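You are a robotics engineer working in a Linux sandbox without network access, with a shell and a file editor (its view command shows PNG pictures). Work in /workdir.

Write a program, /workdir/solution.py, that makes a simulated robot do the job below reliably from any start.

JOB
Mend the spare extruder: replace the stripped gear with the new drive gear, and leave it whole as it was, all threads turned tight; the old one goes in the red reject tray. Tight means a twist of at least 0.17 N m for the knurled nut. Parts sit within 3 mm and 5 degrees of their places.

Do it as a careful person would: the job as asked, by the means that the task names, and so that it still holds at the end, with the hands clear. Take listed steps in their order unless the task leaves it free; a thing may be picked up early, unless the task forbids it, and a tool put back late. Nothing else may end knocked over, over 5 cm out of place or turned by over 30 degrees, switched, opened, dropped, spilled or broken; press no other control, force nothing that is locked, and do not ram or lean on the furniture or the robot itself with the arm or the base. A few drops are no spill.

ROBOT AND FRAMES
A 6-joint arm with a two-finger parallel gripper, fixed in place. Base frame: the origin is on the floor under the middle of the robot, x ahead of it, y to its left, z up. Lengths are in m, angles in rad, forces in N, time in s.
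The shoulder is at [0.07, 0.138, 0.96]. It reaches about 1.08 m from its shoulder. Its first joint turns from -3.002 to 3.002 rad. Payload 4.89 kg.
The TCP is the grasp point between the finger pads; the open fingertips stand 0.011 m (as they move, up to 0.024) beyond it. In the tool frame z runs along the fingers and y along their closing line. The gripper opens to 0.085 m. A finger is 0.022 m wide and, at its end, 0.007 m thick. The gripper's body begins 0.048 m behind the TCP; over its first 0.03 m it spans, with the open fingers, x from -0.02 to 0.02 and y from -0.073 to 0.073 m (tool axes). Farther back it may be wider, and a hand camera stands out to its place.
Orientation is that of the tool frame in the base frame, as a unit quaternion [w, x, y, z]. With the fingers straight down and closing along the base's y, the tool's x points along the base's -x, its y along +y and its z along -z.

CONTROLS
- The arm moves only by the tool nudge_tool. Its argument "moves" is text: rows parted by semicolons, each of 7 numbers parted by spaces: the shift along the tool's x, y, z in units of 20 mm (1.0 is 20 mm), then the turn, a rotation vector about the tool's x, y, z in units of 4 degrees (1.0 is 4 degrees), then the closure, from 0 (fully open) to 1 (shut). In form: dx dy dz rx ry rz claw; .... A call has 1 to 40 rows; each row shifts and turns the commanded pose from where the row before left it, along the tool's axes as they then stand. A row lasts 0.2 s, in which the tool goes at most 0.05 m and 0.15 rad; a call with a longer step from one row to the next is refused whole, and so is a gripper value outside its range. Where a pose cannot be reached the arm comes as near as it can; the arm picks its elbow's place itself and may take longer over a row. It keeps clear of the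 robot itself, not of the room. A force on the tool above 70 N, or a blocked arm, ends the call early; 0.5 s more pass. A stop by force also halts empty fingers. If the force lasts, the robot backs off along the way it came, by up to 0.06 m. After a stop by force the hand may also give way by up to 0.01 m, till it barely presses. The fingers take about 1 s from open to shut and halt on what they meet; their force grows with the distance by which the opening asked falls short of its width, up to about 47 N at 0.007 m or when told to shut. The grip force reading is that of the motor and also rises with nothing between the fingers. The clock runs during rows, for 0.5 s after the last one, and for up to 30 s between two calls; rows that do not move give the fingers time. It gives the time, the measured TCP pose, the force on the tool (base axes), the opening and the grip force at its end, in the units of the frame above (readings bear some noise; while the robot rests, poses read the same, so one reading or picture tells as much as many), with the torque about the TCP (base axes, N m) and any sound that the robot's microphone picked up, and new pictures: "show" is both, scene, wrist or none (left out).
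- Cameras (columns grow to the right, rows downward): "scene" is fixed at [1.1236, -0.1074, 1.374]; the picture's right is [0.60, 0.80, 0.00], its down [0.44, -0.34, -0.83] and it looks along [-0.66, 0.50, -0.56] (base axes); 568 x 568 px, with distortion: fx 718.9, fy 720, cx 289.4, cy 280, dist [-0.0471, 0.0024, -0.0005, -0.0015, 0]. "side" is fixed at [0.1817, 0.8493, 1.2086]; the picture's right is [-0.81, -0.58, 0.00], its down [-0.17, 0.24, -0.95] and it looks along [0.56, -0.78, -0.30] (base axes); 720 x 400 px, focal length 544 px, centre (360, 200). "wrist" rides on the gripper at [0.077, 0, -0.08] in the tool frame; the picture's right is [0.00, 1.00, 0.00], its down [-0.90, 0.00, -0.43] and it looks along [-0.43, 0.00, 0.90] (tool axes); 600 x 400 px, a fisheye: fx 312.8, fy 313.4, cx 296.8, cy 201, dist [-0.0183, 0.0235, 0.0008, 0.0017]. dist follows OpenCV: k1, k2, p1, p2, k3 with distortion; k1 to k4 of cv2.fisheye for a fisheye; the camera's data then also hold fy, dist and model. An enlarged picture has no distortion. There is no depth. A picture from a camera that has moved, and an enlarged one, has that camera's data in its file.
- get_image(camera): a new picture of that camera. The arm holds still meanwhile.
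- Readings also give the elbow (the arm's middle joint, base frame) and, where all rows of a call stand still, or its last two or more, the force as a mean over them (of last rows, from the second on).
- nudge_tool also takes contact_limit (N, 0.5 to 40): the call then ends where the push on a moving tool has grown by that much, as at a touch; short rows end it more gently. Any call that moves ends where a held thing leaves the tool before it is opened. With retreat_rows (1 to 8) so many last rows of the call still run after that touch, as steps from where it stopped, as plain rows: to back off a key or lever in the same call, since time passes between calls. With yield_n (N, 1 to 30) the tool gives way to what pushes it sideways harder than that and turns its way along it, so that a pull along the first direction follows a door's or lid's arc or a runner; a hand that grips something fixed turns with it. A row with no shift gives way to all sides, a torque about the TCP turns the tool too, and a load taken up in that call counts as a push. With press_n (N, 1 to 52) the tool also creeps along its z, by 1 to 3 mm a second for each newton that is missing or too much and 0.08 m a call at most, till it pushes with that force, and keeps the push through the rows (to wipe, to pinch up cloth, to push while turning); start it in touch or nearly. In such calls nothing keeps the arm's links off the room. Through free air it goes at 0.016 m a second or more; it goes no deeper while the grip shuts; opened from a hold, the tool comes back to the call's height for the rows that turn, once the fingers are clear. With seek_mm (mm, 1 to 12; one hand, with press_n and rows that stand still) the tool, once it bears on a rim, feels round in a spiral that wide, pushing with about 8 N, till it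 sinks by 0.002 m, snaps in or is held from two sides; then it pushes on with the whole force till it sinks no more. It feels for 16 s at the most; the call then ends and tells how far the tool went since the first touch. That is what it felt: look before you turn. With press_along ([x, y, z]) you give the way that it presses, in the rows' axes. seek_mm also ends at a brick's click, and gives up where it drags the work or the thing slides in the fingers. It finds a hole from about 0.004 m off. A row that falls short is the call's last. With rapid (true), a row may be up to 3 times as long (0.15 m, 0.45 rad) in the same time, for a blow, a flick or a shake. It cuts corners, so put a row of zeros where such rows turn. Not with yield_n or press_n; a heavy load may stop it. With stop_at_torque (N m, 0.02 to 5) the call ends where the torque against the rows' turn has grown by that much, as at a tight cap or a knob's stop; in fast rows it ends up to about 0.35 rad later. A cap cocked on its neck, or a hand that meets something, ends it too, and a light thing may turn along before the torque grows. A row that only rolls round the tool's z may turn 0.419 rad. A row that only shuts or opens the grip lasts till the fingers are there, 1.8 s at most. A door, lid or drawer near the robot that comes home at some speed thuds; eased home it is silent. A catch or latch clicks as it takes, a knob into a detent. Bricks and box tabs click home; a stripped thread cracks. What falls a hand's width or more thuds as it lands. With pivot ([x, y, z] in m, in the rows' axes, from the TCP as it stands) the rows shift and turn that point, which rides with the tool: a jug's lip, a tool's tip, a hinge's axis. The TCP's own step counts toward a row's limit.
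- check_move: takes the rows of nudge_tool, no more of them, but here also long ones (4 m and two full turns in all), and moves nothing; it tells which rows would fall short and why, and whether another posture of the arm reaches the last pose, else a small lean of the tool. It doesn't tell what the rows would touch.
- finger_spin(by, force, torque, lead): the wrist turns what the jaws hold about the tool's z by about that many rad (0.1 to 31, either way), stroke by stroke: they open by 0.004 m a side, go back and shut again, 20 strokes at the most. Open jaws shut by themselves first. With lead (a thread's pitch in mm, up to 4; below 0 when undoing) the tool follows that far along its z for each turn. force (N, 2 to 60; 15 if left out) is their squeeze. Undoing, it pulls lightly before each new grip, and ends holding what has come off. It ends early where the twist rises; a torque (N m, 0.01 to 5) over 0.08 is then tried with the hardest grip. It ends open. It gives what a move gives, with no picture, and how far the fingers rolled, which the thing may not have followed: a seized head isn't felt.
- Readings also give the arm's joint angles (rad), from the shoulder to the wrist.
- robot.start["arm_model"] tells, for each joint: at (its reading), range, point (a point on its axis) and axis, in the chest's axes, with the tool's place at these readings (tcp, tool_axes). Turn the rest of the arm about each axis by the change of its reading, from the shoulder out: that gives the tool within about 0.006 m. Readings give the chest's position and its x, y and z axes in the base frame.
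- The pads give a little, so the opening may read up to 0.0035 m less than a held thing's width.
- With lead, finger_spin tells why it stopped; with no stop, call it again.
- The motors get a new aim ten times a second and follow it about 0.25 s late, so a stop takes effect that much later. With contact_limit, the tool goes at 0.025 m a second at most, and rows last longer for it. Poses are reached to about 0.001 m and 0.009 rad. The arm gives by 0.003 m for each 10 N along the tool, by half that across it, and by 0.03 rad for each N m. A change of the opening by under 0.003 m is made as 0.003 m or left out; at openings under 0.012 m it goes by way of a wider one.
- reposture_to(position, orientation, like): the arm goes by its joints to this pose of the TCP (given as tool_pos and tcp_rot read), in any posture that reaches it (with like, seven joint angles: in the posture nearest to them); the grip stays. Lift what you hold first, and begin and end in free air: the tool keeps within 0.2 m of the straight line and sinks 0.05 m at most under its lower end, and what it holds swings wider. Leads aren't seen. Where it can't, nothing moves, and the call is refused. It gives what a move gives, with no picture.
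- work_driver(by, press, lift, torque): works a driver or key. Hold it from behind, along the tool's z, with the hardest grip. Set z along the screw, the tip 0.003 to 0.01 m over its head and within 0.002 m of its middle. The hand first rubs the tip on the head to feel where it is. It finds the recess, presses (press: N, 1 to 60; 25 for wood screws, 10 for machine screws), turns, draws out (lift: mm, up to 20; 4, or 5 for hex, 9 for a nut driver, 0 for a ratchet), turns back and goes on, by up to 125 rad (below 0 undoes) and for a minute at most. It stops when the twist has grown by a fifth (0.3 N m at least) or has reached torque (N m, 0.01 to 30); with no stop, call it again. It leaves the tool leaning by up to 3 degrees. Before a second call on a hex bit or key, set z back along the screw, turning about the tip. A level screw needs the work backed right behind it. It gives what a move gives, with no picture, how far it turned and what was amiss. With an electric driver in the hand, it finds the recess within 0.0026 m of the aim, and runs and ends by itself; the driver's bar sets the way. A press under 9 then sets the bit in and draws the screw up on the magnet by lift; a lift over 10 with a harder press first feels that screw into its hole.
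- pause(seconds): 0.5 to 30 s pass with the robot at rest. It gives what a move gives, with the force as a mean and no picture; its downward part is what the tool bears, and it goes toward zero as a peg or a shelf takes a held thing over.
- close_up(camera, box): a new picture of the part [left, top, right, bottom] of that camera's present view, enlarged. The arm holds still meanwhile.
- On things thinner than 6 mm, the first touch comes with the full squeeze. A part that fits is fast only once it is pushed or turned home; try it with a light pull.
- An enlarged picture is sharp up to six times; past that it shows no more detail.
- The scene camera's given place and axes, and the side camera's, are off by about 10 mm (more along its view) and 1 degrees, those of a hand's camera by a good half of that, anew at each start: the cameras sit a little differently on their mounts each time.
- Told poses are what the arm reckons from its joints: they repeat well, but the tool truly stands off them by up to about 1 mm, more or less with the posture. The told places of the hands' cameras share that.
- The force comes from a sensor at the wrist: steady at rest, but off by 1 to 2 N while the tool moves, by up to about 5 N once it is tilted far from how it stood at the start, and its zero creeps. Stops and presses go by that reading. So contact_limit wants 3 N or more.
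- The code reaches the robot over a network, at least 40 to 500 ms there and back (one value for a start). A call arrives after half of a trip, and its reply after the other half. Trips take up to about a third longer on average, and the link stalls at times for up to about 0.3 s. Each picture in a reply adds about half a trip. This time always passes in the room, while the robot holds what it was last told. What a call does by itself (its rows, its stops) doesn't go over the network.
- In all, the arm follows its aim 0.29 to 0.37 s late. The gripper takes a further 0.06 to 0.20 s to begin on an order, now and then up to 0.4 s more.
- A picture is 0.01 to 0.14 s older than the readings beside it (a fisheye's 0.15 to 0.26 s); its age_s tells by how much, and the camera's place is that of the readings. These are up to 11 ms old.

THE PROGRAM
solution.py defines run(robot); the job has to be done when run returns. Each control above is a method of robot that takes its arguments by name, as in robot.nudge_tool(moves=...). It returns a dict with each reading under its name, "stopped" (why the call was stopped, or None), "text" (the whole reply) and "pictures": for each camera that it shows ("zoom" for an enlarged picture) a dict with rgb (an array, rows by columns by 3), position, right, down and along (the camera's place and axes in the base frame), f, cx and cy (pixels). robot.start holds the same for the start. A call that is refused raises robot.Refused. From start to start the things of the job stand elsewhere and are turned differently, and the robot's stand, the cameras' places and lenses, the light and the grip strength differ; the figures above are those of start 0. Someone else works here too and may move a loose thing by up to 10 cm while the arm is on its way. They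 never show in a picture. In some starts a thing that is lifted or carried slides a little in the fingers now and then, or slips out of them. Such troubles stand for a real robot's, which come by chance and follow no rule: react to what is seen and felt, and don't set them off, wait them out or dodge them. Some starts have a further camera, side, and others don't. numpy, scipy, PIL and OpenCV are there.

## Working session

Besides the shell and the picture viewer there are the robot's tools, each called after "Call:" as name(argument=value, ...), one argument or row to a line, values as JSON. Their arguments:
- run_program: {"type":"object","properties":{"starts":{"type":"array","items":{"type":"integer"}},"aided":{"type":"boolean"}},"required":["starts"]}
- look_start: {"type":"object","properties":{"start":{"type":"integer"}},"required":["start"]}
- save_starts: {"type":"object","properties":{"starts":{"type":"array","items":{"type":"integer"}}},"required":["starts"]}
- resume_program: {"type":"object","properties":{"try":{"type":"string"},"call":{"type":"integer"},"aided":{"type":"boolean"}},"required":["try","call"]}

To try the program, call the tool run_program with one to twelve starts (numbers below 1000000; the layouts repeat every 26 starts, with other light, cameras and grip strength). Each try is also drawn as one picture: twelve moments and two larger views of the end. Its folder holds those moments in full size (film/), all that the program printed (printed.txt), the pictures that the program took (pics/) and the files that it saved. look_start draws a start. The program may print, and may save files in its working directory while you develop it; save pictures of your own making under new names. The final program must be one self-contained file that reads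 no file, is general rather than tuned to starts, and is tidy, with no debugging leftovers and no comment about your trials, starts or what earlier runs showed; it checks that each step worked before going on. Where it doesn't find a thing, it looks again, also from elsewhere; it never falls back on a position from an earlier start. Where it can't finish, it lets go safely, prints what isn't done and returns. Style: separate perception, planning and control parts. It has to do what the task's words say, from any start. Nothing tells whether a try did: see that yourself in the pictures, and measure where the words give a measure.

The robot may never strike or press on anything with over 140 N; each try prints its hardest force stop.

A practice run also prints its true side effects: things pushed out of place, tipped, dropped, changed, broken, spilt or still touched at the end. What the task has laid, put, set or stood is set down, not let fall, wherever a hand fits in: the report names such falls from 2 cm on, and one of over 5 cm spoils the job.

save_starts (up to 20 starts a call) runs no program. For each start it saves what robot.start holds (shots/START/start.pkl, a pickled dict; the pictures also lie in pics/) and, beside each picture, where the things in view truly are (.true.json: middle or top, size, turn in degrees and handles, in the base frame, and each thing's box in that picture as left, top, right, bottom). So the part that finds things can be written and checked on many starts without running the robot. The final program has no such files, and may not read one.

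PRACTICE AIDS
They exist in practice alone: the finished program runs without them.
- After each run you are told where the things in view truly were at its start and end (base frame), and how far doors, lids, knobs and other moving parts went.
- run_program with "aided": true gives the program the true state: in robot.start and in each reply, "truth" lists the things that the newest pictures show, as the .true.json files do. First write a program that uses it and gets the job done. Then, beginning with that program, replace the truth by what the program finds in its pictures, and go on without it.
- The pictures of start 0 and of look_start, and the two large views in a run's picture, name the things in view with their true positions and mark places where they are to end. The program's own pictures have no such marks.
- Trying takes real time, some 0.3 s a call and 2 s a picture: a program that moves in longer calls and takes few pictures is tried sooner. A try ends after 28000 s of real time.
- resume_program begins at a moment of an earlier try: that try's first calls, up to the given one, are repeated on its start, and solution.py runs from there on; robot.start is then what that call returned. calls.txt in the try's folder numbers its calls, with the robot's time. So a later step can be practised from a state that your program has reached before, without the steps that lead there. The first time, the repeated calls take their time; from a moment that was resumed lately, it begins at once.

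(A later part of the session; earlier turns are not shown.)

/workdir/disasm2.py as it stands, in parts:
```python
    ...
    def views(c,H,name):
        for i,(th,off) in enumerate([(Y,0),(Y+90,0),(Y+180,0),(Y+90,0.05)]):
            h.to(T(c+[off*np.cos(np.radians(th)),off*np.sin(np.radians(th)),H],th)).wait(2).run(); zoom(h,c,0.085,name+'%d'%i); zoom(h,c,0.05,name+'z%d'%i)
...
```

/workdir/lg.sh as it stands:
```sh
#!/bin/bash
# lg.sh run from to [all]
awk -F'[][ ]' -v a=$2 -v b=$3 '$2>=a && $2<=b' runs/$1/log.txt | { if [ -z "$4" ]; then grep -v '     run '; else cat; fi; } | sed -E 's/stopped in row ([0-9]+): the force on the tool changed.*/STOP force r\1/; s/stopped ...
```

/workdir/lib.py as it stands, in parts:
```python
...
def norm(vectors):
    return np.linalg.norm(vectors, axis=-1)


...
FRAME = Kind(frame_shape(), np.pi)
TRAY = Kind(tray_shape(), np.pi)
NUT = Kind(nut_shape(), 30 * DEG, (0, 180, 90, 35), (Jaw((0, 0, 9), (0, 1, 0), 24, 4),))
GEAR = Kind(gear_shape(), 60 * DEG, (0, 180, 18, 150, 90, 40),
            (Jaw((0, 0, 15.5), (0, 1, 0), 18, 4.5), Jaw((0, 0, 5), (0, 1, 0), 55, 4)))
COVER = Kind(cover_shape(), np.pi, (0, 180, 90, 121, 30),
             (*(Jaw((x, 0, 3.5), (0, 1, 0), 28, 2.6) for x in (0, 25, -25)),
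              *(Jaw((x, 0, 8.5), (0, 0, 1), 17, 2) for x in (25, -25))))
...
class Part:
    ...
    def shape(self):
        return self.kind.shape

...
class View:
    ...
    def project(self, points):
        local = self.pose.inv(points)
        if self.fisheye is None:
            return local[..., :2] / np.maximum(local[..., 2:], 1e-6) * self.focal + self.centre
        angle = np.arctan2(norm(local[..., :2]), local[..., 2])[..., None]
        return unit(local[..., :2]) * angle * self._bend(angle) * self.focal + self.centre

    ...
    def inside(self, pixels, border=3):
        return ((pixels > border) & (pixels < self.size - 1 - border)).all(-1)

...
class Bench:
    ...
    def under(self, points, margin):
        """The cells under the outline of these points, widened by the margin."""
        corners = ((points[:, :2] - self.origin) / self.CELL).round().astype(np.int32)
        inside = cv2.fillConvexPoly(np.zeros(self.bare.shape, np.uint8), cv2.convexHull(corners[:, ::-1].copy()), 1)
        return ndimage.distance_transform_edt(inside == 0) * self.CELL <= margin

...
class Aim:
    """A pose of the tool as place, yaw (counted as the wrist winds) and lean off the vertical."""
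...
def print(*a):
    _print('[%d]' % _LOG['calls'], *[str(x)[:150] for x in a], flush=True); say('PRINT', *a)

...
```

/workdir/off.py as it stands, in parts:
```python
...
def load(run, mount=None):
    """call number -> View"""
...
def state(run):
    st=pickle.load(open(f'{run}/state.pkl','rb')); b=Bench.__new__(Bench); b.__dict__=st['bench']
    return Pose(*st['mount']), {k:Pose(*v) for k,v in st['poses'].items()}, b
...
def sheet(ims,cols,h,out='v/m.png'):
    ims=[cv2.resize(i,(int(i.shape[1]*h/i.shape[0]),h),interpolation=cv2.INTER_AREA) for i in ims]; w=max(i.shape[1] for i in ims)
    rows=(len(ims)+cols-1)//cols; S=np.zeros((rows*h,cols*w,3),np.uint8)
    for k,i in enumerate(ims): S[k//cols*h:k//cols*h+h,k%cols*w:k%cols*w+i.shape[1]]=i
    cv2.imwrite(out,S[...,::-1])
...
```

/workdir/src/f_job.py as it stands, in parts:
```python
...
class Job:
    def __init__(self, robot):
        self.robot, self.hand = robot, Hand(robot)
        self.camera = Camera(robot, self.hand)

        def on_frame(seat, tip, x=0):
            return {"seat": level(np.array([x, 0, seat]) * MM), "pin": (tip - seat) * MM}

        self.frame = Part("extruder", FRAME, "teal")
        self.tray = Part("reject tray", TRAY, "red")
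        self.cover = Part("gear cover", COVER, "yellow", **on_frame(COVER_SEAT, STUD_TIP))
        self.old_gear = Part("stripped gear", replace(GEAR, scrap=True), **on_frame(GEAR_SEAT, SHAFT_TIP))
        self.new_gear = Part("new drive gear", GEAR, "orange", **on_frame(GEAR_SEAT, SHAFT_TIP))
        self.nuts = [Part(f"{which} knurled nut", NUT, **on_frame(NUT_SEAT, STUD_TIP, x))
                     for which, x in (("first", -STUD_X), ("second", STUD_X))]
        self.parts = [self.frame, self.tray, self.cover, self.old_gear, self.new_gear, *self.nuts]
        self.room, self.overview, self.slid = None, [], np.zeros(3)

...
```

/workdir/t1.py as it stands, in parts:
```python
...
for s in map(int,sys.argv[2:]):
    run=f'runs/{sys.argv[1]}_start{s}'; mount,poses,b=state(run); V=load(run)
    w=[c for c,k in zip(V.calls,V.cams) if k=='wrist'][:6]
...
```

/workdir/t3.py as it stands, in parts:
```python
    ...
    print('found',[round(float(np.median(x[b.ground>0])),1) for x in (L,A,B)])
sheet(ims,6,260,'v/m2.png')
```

```bash
cd /workdir; grep -h "contact_limit': 25" runs/028_start{76,59,62,64,71}/log.txt | cut -c1-420; echo; ./lg.sh 028_start65 300 330 all | cut -c1-170
```

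```text
[66 109.3]     run 13 {'contact_limit': 25} 109.3 [0.8547, 0.2022, 0.9206] e [ 2.3 -1.1 -0.9] yaw -10.2 F [9.5, 0.7, -0.2] Tz 0.07 w 0.0279 47.0  
[362 817.1]     run 13 {'contact_limit': 25} 817.1 [0.8604, 0.2018, 0.9215] e [-55.6  -4.7   0. ] yaw -10.8 F [9.2, 1.4, -0.5] Tz 0.01 w 0.0279 46.9 stopped in row 3: the force on the tool changed by as much as was asked; the commanded pose now lies on the row's line, as far along as the tool got 
[372 832.7]     run 12 {'contact_limit': 25} 832.7 [0.8649, 0.2021, 0.9204] e [-51.   -4.6  -1.1] yaw -10.9 F [9.6, 1.6, 0.1] Tz 0.02 w 0.0279 46.6 stopped in row 3: the force on the tool changed by as much as was asked; the commanded pose now lies on the row's line, as far along as the tool got 
[381 848.7]     run 11 {'contact_limit': 25} 848.7 [0.9009, 0.2054, 0.9204] e [-15.   -1.2  -1.1] yaw -10.4 F [10.1, 1.9, 1.9] Tz 0.08 w 0.0279 46.5 stopped in row 10: the force on the tool changed by as much as was asked; the commanded pose now lies on the row's line, as far along as the tool got 
[64 125.0]     run 12 {'contact_limit': 25} 125.0 [0.8723, 0.0941, 0.9202] e [ 2.1  0.5 -1.4] yaw -15.1 F [7.8, 0.3, -0.2] Tz 0.02 w 0.0281 33.6  
[384 902.7]     run 12 {'contact_limit': 25} 902.7 [0.8761, 0.0938, 0.9209] e [-53.1  -6.7  -0.7] yaw -14.7 F [7.2, 1.3, -1.0] Tz 0.01 w 0.0281 33.8 stopped in row 3: the force on the tool changed by as much as was asked; the commanded pose now lies on the row's line, as far along as the tool got 
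[395 922.4]     run 11 {'contact_limit': 25} 922.4 [0.8911, 0.0964, 0.9205] e [-37.4  -4.3  -1.1] yaw -14.8 F [6.0, 1.6, -0.6] Tz 0.02 w 0.0281 34.1 stopped in row 6: the force on the tool changed by as much as was asked; the commanded pose now lies on the row's line, as far along as the tool got 
[405 940.7]     run 8 {'contact_limit': 25} 940.7 [0.9062, 0.0987, 0.9202] e [-22.7  -2.2  -1.4] yaw -14.8 F [8.2, -0.1, -0.8] Tz 0.05 w 0.0281 34.0 stopped in row 5: the force on the tool changed by as much as was asked; the commanded pose now lies on the row's line, as far along as the tool got 
[64 122.6]     run 5 {'contact_limit': 25} 122.6 [0.8565, 0.2933, 0.9213] e [1.5 1.9 0.1] yaw -45.5 F [8.6, 4.8, 0.5] Tz -0.05 w 0.028 43.7  
[369 933.7]     run 5 {'contact_limit': 25} 933.7 [0.8747, 0.3009, 0.9216] e [-3.2 -3.1  0.4] yaw -44.7 F [-11.1, -6.0, 1.6] Tz 0.01 w 0.028 43.3  
[64 123.0]     run 8 {'contact_limit': 25} 123.0 [0.8863, 0.1456, 0.9213] e [ 2.8  0.7 -0.2] yaw -42.5 F [8.9, 2.4, 0.5] Tz 0.05 w 0.028 35.6  
[72 139.4]     run 7 {'contact_limit': 25} 139.4 [0.899, 0.1686, 0.9204] e [ 2.6 -2.2 -1. ] yaw -62.3 F [11.1, -1.2, -0.4] Tz 0.08 w 0.0281 44.6  

[302 679.5] run 5 679.5 [0.9352, 0.1613, 0.9074] e [ 0.6 -1.1 0.9] yaw 47.8 F [-1.4, 0.1, -0.9] Tz -0.01 w 0.0853 0.1 
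[303 682.1] run 9 {'cl': 12.0} 682.1 [0.9505, 0.1588, 0.8815] e [ 0. -0.7 0.3] yaw 47.9 F [-0.9, 0.0, -0.1] Tz 0.02 w 0.0853 0.0 
[304 683.5] run 3 683.5 [0.9507, 0.1597, 0.8814] e [0.2 0.2 0.2] yaw 48.5 F [-1.5, 0.2, -0.2] Tz -0.01 w 0.0853 0.0 
[306 686.7] run 11 686.7 [0.9508, 0.1598, 0.8962] e [ 0.3 0.3 -0. ] yaw -11.8 F [-1.5, 0.0, -0.5] Tz -0.01 w 0.0853 0.1 
[307 688.7] run 6 {'cl': 12.0} 688.7 [0.951, 0.1597, 0.881] e [ 0.5 0.2 -0.2] yaw -11.7 F [-1.2, 0.3, 0.3] Tz -0.01 w 0.0853 0.0 
[308 688.7] roll 0 tilt 0 0.56 75 
[308 688.7] roll 180 tilt 180 0.42 51 
[308 688.7] find second nut [0.962 0.162 0.827] [0.9611 0.1603 0.8209] tilt 0.4 0.56 true-seen [-0. -0.5 -0.9] tilt 0 yaw -47.0
[309 691.0] run 1 691.0 [0.951, 0.1597, 0.8812] e [ 0.5 0.2 -0. ] yaw -11.7 F [-1.1, 0.1, 0.5] Tz 0.0 w 0.0344 0.1 
[310 692.6] run 4 {'cl': 12.0} 692.6 [0.9518, 0.1624, 0.8795] e [-0.5 -0.2 0.2] yaw -14.8 F [-1.1, -0.4, -0.5] Tz 0.01 w 0.0344 0.1 
[311 692.6] confirm second nut [0.2 0.1 0. ] 0.65 true-seen [-0.2 -0.5 -0.9] tilt 0 yaw -47.0
[311 692.6] grasp second nut w 0.024 cost 0.03 lean 10 yaw -15 
[312 695.3] run 8 {'cl': 8} 695.3 [0.9577, 0.1608, 0.8493] e [-0. -0.5 -0.5] yaw -14.8 F [-1.6, 0.3, -0.3] Tz 0.01 w 0.0344 0.0 
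[313 697.1] run 2 697.1 [0.9577, 0.1608, 0.8494] e [-0. -0.5 -0.4] yaw -14.8 F [-1.7, 0.5, -0.2] Tz 0.01 w 0.0239 44.0 
[314 698.9] run 5 {'cl': 12} 698.9 [0.9579, 0.1609, 0.8655] e [ 0.2 -0.4 -0.3] yaw -14.8 F [-1.4, -0.2, -0.6] Tz 0.0 w 0.0239 43.7 
[315 698.9] in hand: firm [0.12 0.1 0. ] 0.46 slid [-2.15 0.2 2.65] tip -1.4 0.56 
[315 698.9] hold second nut 0.56 true-seen [-2.9 0.2 1.2] tilt 0 yaw -47.0
[316 704.1] run 20 704.1 [0.8703, 0.1259, 0.9502] e [-0.2 0.5 -0.2] yaw 98.0 F [0.6, 0.0, -1.0] Tz 0.0 w 0.0239 44.3 
[317 706.7] run 9 {'cl': 12.0} 706.7 [0.8437, 0.1153, 0.9578] e [ 0.1 0.8 -0.3] yaw 132.7 F [-0.3, 0.3, -1.3] Tz -0.01 w 0.0239 43.7 
[318 708.1] run 3 708.1 [0.8431, 0.1143, 0.9587] e [-0.5 -0.2 0.6] yaw 132.7 F [-0.2, 0.6, -1.2] Tz 0.0 w 0.0239 44.0 
[319 708.1] confirm extruder [-1. 0.3 0. ] 0.61 true-seen [-1.9 -2.6 -0.1] tilt 0 yaw -48.0
[320 708.1] in hand: firm [ 0.34 -0.31 0. ] 0.69 slid [ 0.94 -0.29 -0.77] tip 2.3 0.73 
[320 708.1] hold second nut 0.73 true-seen [ 0.9 -1.4 0.6] tilt 2 yaw 100.0
[321 710.2] run 3 {'cl': 12.0} 710.2 [0.8425, 0.1142, 0.9568] e [ 0.1 -0.6 -0.5] yaw 132.7 F [0.1, 0.5, -1.2] Tz 0.0 w 0.0239 43.8 
[322 711.5] run 3 711.5 [0.8425, 0.1153, 0.9572] e [ 0.1 0.5 -0.1] yaw 133.4 F [0.6, 1.1, -1.4] Tz 0.02 w 0.0239 44.3 
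[323 715.1] run 16 {'cl': 4} 715.1 [0.8425, 0.115, 0.9443] e [0.1 0.2 2.7] yaw 133.4 F [-0.4, 0.8, -0.8] Tz 0.01 w 0.0239 43.4 STOP force r15
[323 715.1] nut met the stud at 5.2 
[324 723.5] run 26 {'st': 0.1} 723.5 [0.8365, 0.1212, 0.9438] e [ 1.5 -1.2 1. ] yaw -47.1 F [4.7, -0.4, 1.5] Tz 0.07 w 0.0239 44.0 
[325 728.1] run 14 728.1 [0.8388, 0.1177, 0.9453] e [ 0.1 -0.9 0.6] yaw 132.9 F [-0.3, 0.8, -0.5] Tz 0.0 w 0.0 35.4 
[325 728.1] PRINT While trying to fit and tighten the second nut: the fingers closed to 0 mm instead of 24 mm 
[326 730.7] run 6 730.7 [0.8379, 0.1209, 0.9446] e [-0.8 2.3 -0.1] yaw 132.7 F [-3.2, 7.0, -1.4] Tz -0.09 w 0.03 0.1 
[327 732.8] run 7 {'cl': 15} 732.8 [0.8393, 0.1184, 0.9754] e [ 0.6 -0.2 0.7] yaw 133.0 F [-0.9, -0.2, -0.8] Tz 0.0 w 0.03 0.0 
[328 734.6] run 1 734.6 [0.8393, 0.1185, 0.9753] e [ 0.6 -0.1 0.5] yaw 133.0 F [-0.7, -0.1, -1.1] Tz -0.01 w 0.0853 0.1 
[329 736.0] run 3 {'cl': 12.0} 736.0 [0.8383, 0.119, 0.9772] e [-0.4 0.3 -0.2] yaw 133.0 F [-0.7, -0.6, -1.0] Tz -0.01 w 0.0853 0.0 
```

```bash
cd /workdir; cat > t11.py <<'E'
from off import *
ims=[]
for s in sys.argv[2:]:
    run=f'runs/{sys.argv[1]}_start{s}'; mount,poses,b=state(run); V=load(run,mount)
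    w=[c for c,k in zip(V.calls,V.cams) if k=='wrist'][:6]
    import warnings
    A=[]
    for c in w:
        v=V[c]; px=v.project(np.dstack([b.cells,np.full(b.bare.shape,b.z)])).astype(np.float32)
        A.append(np.where(v.inside(px)[...,None],cv2.remap(v.rgb,px,None,cv2.INTER_LINEAR),np.nan))
    with warnings.catch_warnings():
        warnings.simplefilter('ignore'); im=np.nan_to_num(np.nanmedian(np.array(A),0)).astype(np.uint8)
    K=3; im=cv2.resize(im,None,fx=K,fy=K)
    def draw(m,col):
        cs=cv2.findContours(cv2.resize(m.astype(np.uint8),None,fx=K,fy=K,interpolation=0),cv2.RETR_LIST,cv2.CHAIN_APPROX_NONE)[0]; cv2.drawContours(im,cs,-1,col,1)
    draw(b.bare,(0,255,0)); draw(b.heights>0.025,(0,0,255)); draw(b.heights>0.1,(255,0,255))
    kinds={'extruder':FRAME,'reject tray':TRAY,'gear cover':COVER,'stripped gear':GEAR,'new drive gear':GEAR}
    for n,p in poses.items(): draw(b.under(p(kinds.get(n,NUT).shape.skin),0),(255,255,0))
    reach=np.array([[Aim(np.r_[c,b.z+0.14],0).slack>0.02 for c in row[::4]] for row in b.cells[::4]]); draw(np.kron(reach,np.ones((4,4)))[:b.bare.shape[0],:b.bare.shape[1]],(255,0,0))
    im=np.ascontiguousarray(im[::-1,::-1][100:-80,40:-120]); cv2.putText(im,str(s),(5,22),0,0.7,(255,255,0),2); ims.append(im)
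sheet(ims,3,480,'v/m2.png')
E
python3 t11.py 028 71 69 64 77 65 66
```

```text
(no output)
```

View /workdir/v/m2.png

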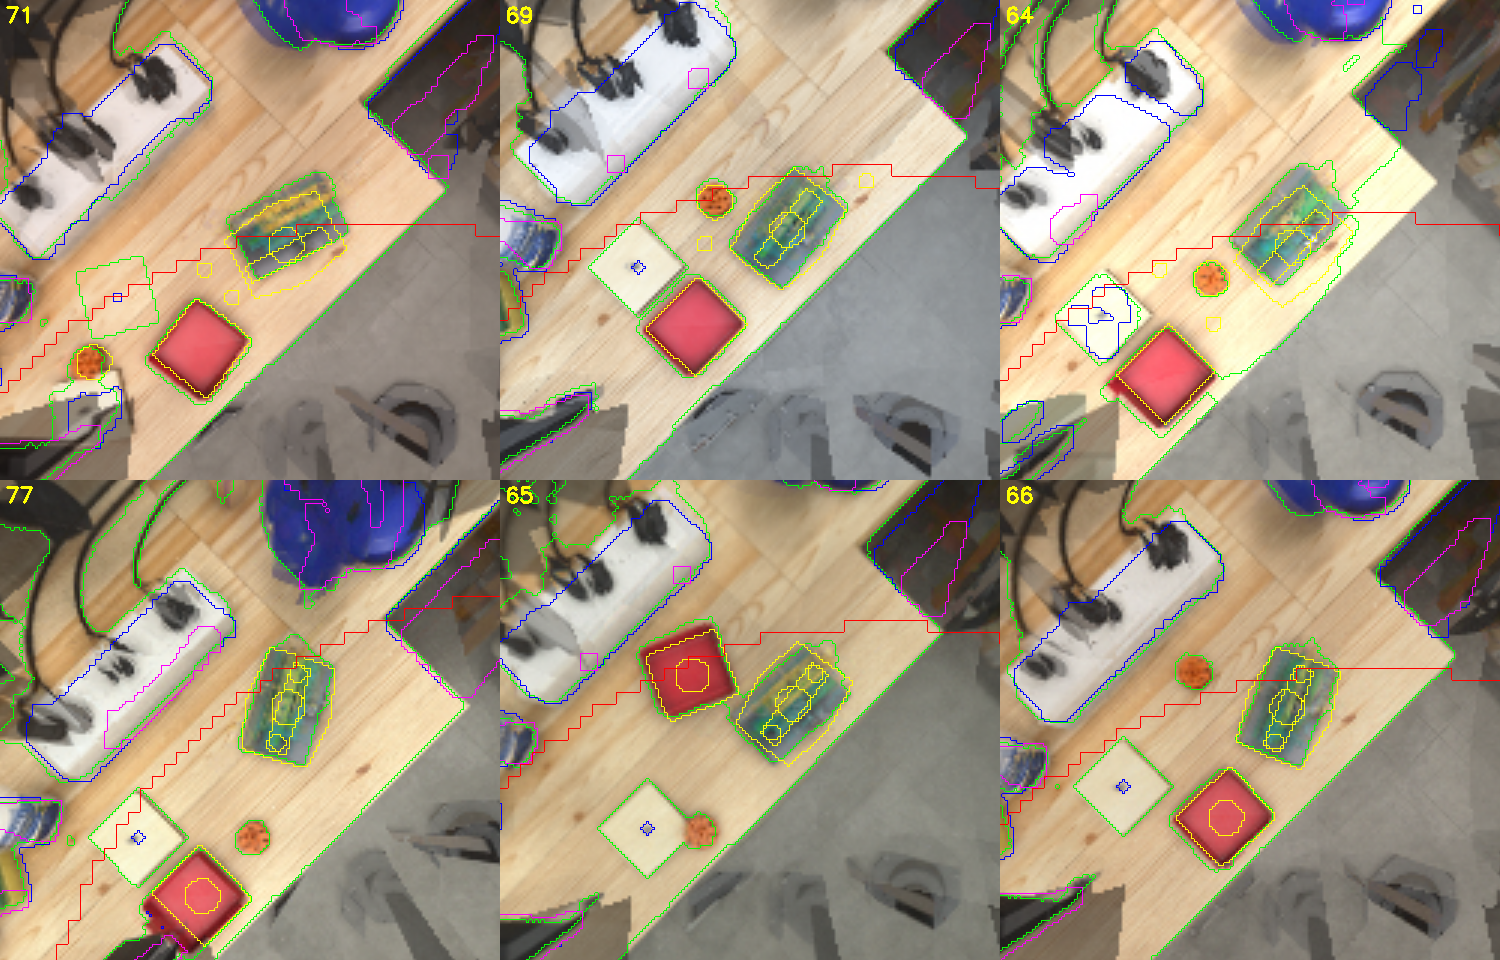

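```bash
cd /workdir; ./lg.sh 028_start65 326 490 | cut -c1-150 | grep -v " roll "; python3 - <<'E'
import cv2,numpy as np
ims=[cv2.resize(cv2.imread(f'/workdir/runs/028_start65/fit{c}.jpg'),(400,400)) for c in (311,315,319,320)]
cv2.imwrite('/workdir/v/m.png',np.hstack(ims))
E
```

```text
[332 739.1] find second nut [0.839 0.119 0.922] [0.8241 0.1281 0.9075] tilt 82.0 0.23 true-seen [ 8.8 -40.5 13.4] tilt 0 yaw -40.0
[346 765.2] find second nut [0.796 0.051 0.832] [0.791 0.0482 0.844 ] tilt 91.4 0.26 true-seen [52.4 48.3 78. ] tilt 0 yaw -40.0
[353 776.7] find second nut [0.809 0.081 0.841] [0.8007 0.076 0.8337] tilt 86.5 0.16 true-seen [55.7 50.4 87.8] tilt 0 yaw -28.0
[361 790.2] find second nut [0.764 0.146 0.881] [0.7705 0.1604 0.8837] tilt 100.8 0.17 true-seen [-9.2 39. 33.6] tilt 0 yaw 1.0
[367 802.0] find second nut [0.844 0.104 0.841] [0.853 0.1006 0.8511] tilt 47.2 0.17 true-seen [ 2.9 17.3 66. ] tilt 0 yaw -34.0
[374 816.3] find second nut [0.622 0.372 0.827] [0.6184 0.3611 0.8095] tilt 6.8 0.13 true-seen [ 138.3 -166.4 99.5] tilt 0 yaw 1.0
[380 826.4] find second nut [0.589 0.401 0.827] [0.5969 0.3961 0.8312] tilt 176.9 0.16 true-seen [ 160.5 -202. 91.8] tilt 0 yaw 1.0
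[409 880.9] find second nut [1.065 0.031 0.827] [1.0543 0.0371 0.8355] tilt 33.8 0.08 true-seen [-205.3 81.7 80.6] tilt 0 yaw -34.0
[415 895.9] find second nut [0.591 0.401 0.827] [0.5994 0.4054 0.8266] tilt 99.5 0.10 true-seen [ 161.6 -205.8 90.5] tilt 0 yaw 1.0
[415 895.9] PRINT While trying to fit and tighten the second nut: the second knurled nut was not found 
[423 912.3] find second nut [0.839 0.119 0.922] [0.853 0.1208 0.915 ] tilt 1.5 0.67 true-seen [-0.9 0.3 0. ] tilt 0 yaw -34.0
[424 912.3] confirm extruder [ 0.7 -3.2 0. ] 0.19 true-seen [ 4.4 -5.4 -0.1] tilt 0 yaw -37.0
[429 920.6] find extruder [0.798 0.163 0.868] [0.8047 0.1564 0.82 ] tilt 0.0 0.61 true-seen [-1.7 -2.4 -0.1] tilt 0 yaw -37.0
[434 935.2] confirm second nut [-0.6 0.1 0. ] 0.81 true-seen [-0.3 0.1 0. ] tilt 0 yaw -34.0
[458 1030.3] met the cover after 12 
[472 1051.7] twists [0.09 0.19 0.21 0.2 0.26 0.16 0.22 0.18] zero 0.004 44.0 
[478 1063.2] twists [0.16 0.17 0.22 0.3 0.23] zero 0.004 43.6 
[486 1074.3] find second nut [0.853 0.121 0.916] [0.853 0.1207 0.9098] tilt 2.2 0.68 true-seen [-0.9 0.5 -0.8] tilt 0 yaw 84.0
[487 1074.3] confirm extruder [-0.4 -0.5 0. ] 0.61 true-seen [-1.4 -1.9 -0.1] tilt 0 yaw -37.0
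[487 1074.3] offset [0.1 1.1 0.8] 2.2 
[487 1074.3] == slide the extruder back to its place 
[490 1082.0] PRINT The extruder is mended. 
```

View /workdir/v/m.png

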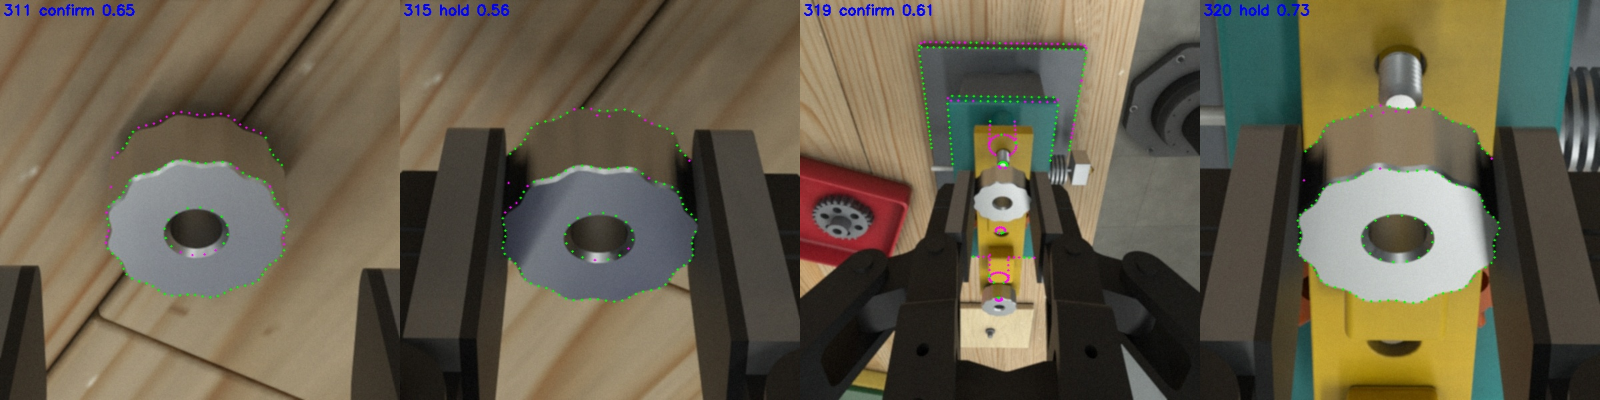

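```bash
cd /workdir; cat > tr.py <<'E'
import pickle,sys
V=pickle.load(open(f'runs/{sys.argv[1]}/views.pkl','rb')); name=sys.argv[2]; last=None
for v in V:
    t=[(x.get('centre',x.get('top')),x['yaw'],x.get('tilt')) for x in v['truth'] or [] if x['name']==name]
    if t and t!=last: print(v['call'],t); last=t
E
python3 tr.py 028_start65 "gear cover" | tail -12; ./lg.sh 028_start65 338 356 all | cut -c1-130 | grep -v " roll "; cat runs/028_start65/calls.txt | sed -n '325,326p' | cut -c1-1200
```

```text
4 [([0.798, 0.162, 0.91], -48.0, 0)]
146 [([0.798, 0.162, 0.938], -47.0, 0)]
150 [([0.741, 0.409, 0.851], -120.0, 0)]
155 [([0.742, 0.41, 0.828], -120.0, 0)]
208 [([0.742, 0.409, 0.845], -119.0, 0)]
211 [([0.799, 0.162, 0.935], -47.0, 0)]
221 [([0.799, 0.162, 0.91], -47.0, 0)]
280 [([0.798, 0.162, 0.91], -47.0, 0)]
330 [([0.8, 0.136, 0.91], -50.0, 0)]
350 [([0.805, 0.157, 0.911], -37.0, 0)]
353 [([0.805, 0.157, 0.91], -37.0, 0)]
[338 752.2] run 14 {'cl': 12.0} 752.2 [0.8387, 0.1187, 1.02] e [0. 0.1 0. ] yaw 43.9 F [-0.9, -0.1, -0.3] Tz 0.0 w 0.0853 0.0 
[341 758.4] run 5 758.4 [0.8052, 0.0644, 0.9122] e [ 0.8 0.3 -0.5] yaw 43.9 F [-0.2, 0.3, -0.1] Tz 0.0 w 0.0853 0.1 
[342 760.7] run 8 {'cl': 12.0} 760.7 [0.7964, 0.0513, 0.8862] e [ 0.2 0.2 -0.8] yaw 43.9 F [-0.9, 0.2, 0.2] Tz 0.0 w 0.0853 0.0 
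[343 762.1] run 3 762.1 [0.7964, 0.0515, 0.8874] e [0.2 0.4 0.4] yaw 43.9 F [-0.8, 0.4, -0.5] Tz 0.01 w 0.0853 0.1 
[345 765.2] run 10 {'cl': 12.0} 765.2 [0.7964, 0.0509, 0.8874] e [ 0.2 -0.2 0.4] yaw 103.6 F [-0.4, 0.3, -0.2] Tz -0.01 w 0.0853 0
[346 765.2] find second nut [0.796 0.051 0.832] [0.791 0.0482 0.844 ] tilt 91.4 0.26 true-seen [52.4 48.3 78. ] tilt 0 yaw -40.0
[347 768.5] run 1 768.5 [0.7976, 0.0523, 0.8881] e [-0.1 -1.9 -0.2] yaw 103.3 F [-0.8, -2.8, -1.4] Tz -0.14 w 0.0853 0.1 
[348 770.9] run 8 {'cl': 12.0} 770.9 [0.808, 0.0775, 0.8954] e [-0.7 -3.6 -0.6] yaw 103.2 F [2.1, -6.7, -2.0] Tz -0.34 w 0.0853 0.
[349 772.2] run 3 772.2 [0.8083, 0.0816, 0.8963] e [-0.4 0.5 0.3] yaw 104.1 F [-1.1, -5.3, -0.7] Tz -0.26 w 0.0853 0.1 
[351 775.3] run 10 {'cl': 12.0} 775.3 [0.8098, 0.0836, 0.8967] e [1.1 2.5 0.7] yaw 44.6 F [-0.4, 0.7, -0.5] Tz 0.01 w 0.0853 0.0 
[352 776.7] run 3 776.7 [0.8079, 0.0812, 0.896] e [-0.8 0.1 -0. ] yaw 43.5 F [-0.5, 0.4, -0.6] Tz 0.01 w 0.0853 0.1 
[353 776.7] find second nut [0.809 0.081 0.841] [0.8007 0.076 0.8337] tilt 86.5 0.16 true-seen [55.7 50.4 87.8] tilt 0 yaw -28.0
[354 780.2] run 2 780.2 [0.7786, 0.1235, 0.9219] e [-0.1 -0.5 -0.5] yaw 44.0 F [-0.2, 0.0, 0.1] Tz 0.02 w 0.0853 0.0 
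[355 782.6] run 8 {'cl': 12.0} 782.6 [0.7635, 0.1453, 0.9359] e [-0.2 -0.8 -0.1] yaw 44.0 F [0.0, 0.2, -0.4] Tz 0.01 w 0.0853 0.1 
[356 784.0] run 3 784.0 [0.764, 0.1463, 0.9357] e [ 0.3 0.2 -0.3] yaw 44.0 F [-0.6, 0.4, -0.9] Tz -0.01 w 0.0853 0.1 
325 728.1 s nudge_tool
326 730.7 s nudge_tool
```

```bash
cd /workdir; python3 tr.py 028_start77 "lamp head"; python3 tr.py 028_start77 "knurled nut" | cut -c1-110 | head -30; cat > forces.py <<'E'
import re,sys,numpy as np
for run in sys.argv[1:]:
  for l in open(f'runs/{run}/log.txt'):
    m=re.search(r'\[(\d+) .*run \d+ (\{.*\})? .*yaw (\S+) F \[(.*?)\] Tz (\S+) w (\S+) (\S+)',l)
    if m and float(m[7])<2:
        F=np.array(eval(m[4]))
        if np.linalg.norm(F)>3 or abs(float(m[5]))>0.08: print(run,l[:170].strip())
E
python3 forces.py 028_start{77,66,73,61,62,59,52,76,64,69,71}; grep -h "board contrast" runs/02[48]*/log.txt | awk '{print $5}' | tr '\n' ' '; grep -h "board contrast" runs/028_start71/log.txt
```

```text
3 [([0.685, 0.473, 0.916], -17.0, 0), ([0.8, 0.438, 0.916], -17.0, 0)]
90 [([0.612, 0.52, 0.849], -15.0, 1), ([0.8, 0.438, 0.916], -17.0, 0)]
97 [([0.612, 0.535, 0.827], -14.0, 0), ([0.8, 0.438, 0.916], -17.0, 0)]
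132 [([0.612, 0.535, 0.827], -14.0, 0), ([0.851, 0.341, 0.849], -15.0, 0)]
137 [([0.612, 0.535, 0.827], -14.0, 0), ([0.852, 0.341, 0.827], -15.0, 0)]
234 [([0.613, 0.535, 0.843], -14.0, 0), ([0.852, 0.341, 0.827], -15.0, 0)]
238 [([0.686, 0.473, 0.935], 44.0, 0), ([0.852, 0.341, 0.827], -15.0, 0)]
282 [([0.685, 0.474, 0.916], 23.0, 0), ([0.852, 0.341, 0.827], -15.0, 0)]
294 [([0.685, 0.474, 0.916], 23.0, 0), ([0.852, 0.341, 0.843], -15.0, 1)]
298 [([0.685, 0.474, 0.916], 23.0, 0), ([0.801, 0.439, 0.935], -138.0, 2)]
342 [([0.685, 0.474, 0.916], 23.0, 0), ([0.8, 0.438, 0.916], -160.0, 0)]
028_start62 [50 96.2]     run 8  96.2 [0.9212, 0.3346, 0.935] e [-0.  -0.7  0.1] yaw 56.7 F [-2.3, 1.3, 0.3] Tz -0.11 w 0.0852 0.2
028_start62 [51 98.9]     run 9 {'contact_limit': 12.0} 98.9 [0.9493, 0.3277, 0.931] e [-0.7 -0.1  0.1] yaw 56.8 F [-1.8, 1.8, 0.1] Tz -0.14 w 0.0852 0.1
028_start62 [52 100.4]     run 3  100.4 [0.9505, 0.3285, 0.9312] e [0.5 0.7 0.3] yaw 56.2 F [-1.5, 1.6, 0.1] Tz -0.14 w 0.0852 0.0
028_start62 [54 104.2]     run 12 {'contact_limit': 12.0} 104.2 [0.9501, 0.3271, 0.9304] e [ 0.1 -0.7 -0.5] yaw -23.4 F [-1.6, 1.7, 0.1] Tz -0.16 w 0.0852 0.0
028_start62 [55 105.8]     run 3  105.8 [0.9501, 0.3283, 0.9316] e [0.1 0.5 0.7] yaw -23.3 F [-1.3, 1.6, 0.4] Tz -0.14 w 0.0852 0.0
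028_start62 [57 109.4]     run 1  109.4 [0.9501, 0.3283, 0.9316] e [0.1 0.5 0.7] yaw -23.3 F [-1.8, 1.7, 0.0] Tz -0.15 w 0.0416 0.1
028_start62 [189 466.8]     run 6 {'contact_limit': 12.0} 466.8 [0.9811, 0.3524, 0.8851] e [ 0.5 -0.1  0.9] yaw 165.0 F [-1.1, 1.9, 0.5] Tz -0.09 w 0.0284 0.0
028_start62 [190 468.3]     run 3  468.3 [0.9799, 0.3527, 0.8841] e [-0.7  0.2 -0.1] yaw 165.0 F [-1.2, 2.0, 0.2] Tz -0.1 w 0.0284 0.1
028_start62 [207 499.6]     run 6  499.6 [0.8399, 0.296, 0.9441] e [ 0.  -0.1  0.4] yaw 170.5 F [-1.4, 1.8, -0.3] Tz -0.1 w 0.0276 0.0
028_start59 [47 92.7]     run 9  92.7 [0.5859, 0.2287, 0.9102] e [-0.6 -0.5  0.4] yaw 142.4 F [0.3, 1.7, -0.5] Tz -0.11 w 0.0851 0.1
028_start59 [48 94.7]     run 6 {'contact_limit': 12.0} 94.7 [0.586, 0.229, 0.8955] e [-0.5 -0.2  0.7] yaw 142.4 F [0.8, 1.6, -0.5] Tz -0.1 w 0.0851 0.1
028_start52 [43 75.6]     run 9  75.6 [0.5582, 0.3271, 0.9109] e [-0.6  0.4  0.4] yaw 154.3 F [-0.9, 1.2, 0.6] Tz -0.17 w 0.0851 0.0
028_start52 [45 78.8]     run 3  78.8 [0.559, 0.3263, 0.8955] e [ 0.2 -0.4 -0. ] yaw 154.8 F [-0.5, 0.6, 0.1] Tz -0.11 w 0.0851 0.0
028_start69 [47 86.2]     run 9 {'contact_limit': 12.0} 86.2 [0.6274, 0.2653, 0.8954] e [ 0.2 -0.2  0.8] yaw 145.1 F [0.3, -0.7, 0.9] Tz 0.12 w 0.0853 0.0
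028_start69 [48 87.6]     run 3  87.6 [0.6273, 0.2653, 0.8946] e [ 0.1 -0.2 -0. ] yaw 145.1 F [-0.2, -0.9, 0.5] Tz 0.1 w 0.0853 0.1
028_start71 [51 89.9]     run 19  89.9 [1.0396, -0.0434, 1.0075] e [0.5 0.5 1.3] yaw 107.2 F [-1.3, -1.0, -0.8] Tz 0.09 w 0.0851 0.1
028_start71 [52 92.2]     run 8 {'contact_limit': 12.0} 92.2 [1.0425, -0.043, 0.9777] e [0.1 1.  1.3] yaw 107.3 F [-1.1, -0.8, 0.2] Tz 0.09 w 0.0851 0.1
0.118 0.058 0.045 0.064 0.067 0.055 0.200 0.217 0.148 0.172 0.050 0.185 0.138 0.117 0.150 0.189 0.156 0.155 0.087 0.161 0.124 0.198 0.196 0.212 0.054 0.129 0.166 0.212 [22 33.7]   board contrast 0.054 Traceback (most recent call last):
  File "/workdir/tr.py", line 4, in <module>
    t=[(x.get('centre',x.get('top')),x['yaw'],x.get('tilt')) for x in v['truth'] or [] if x['name']==name]
                                     ~^^^^^^^
KeyError: 'yaw'
```

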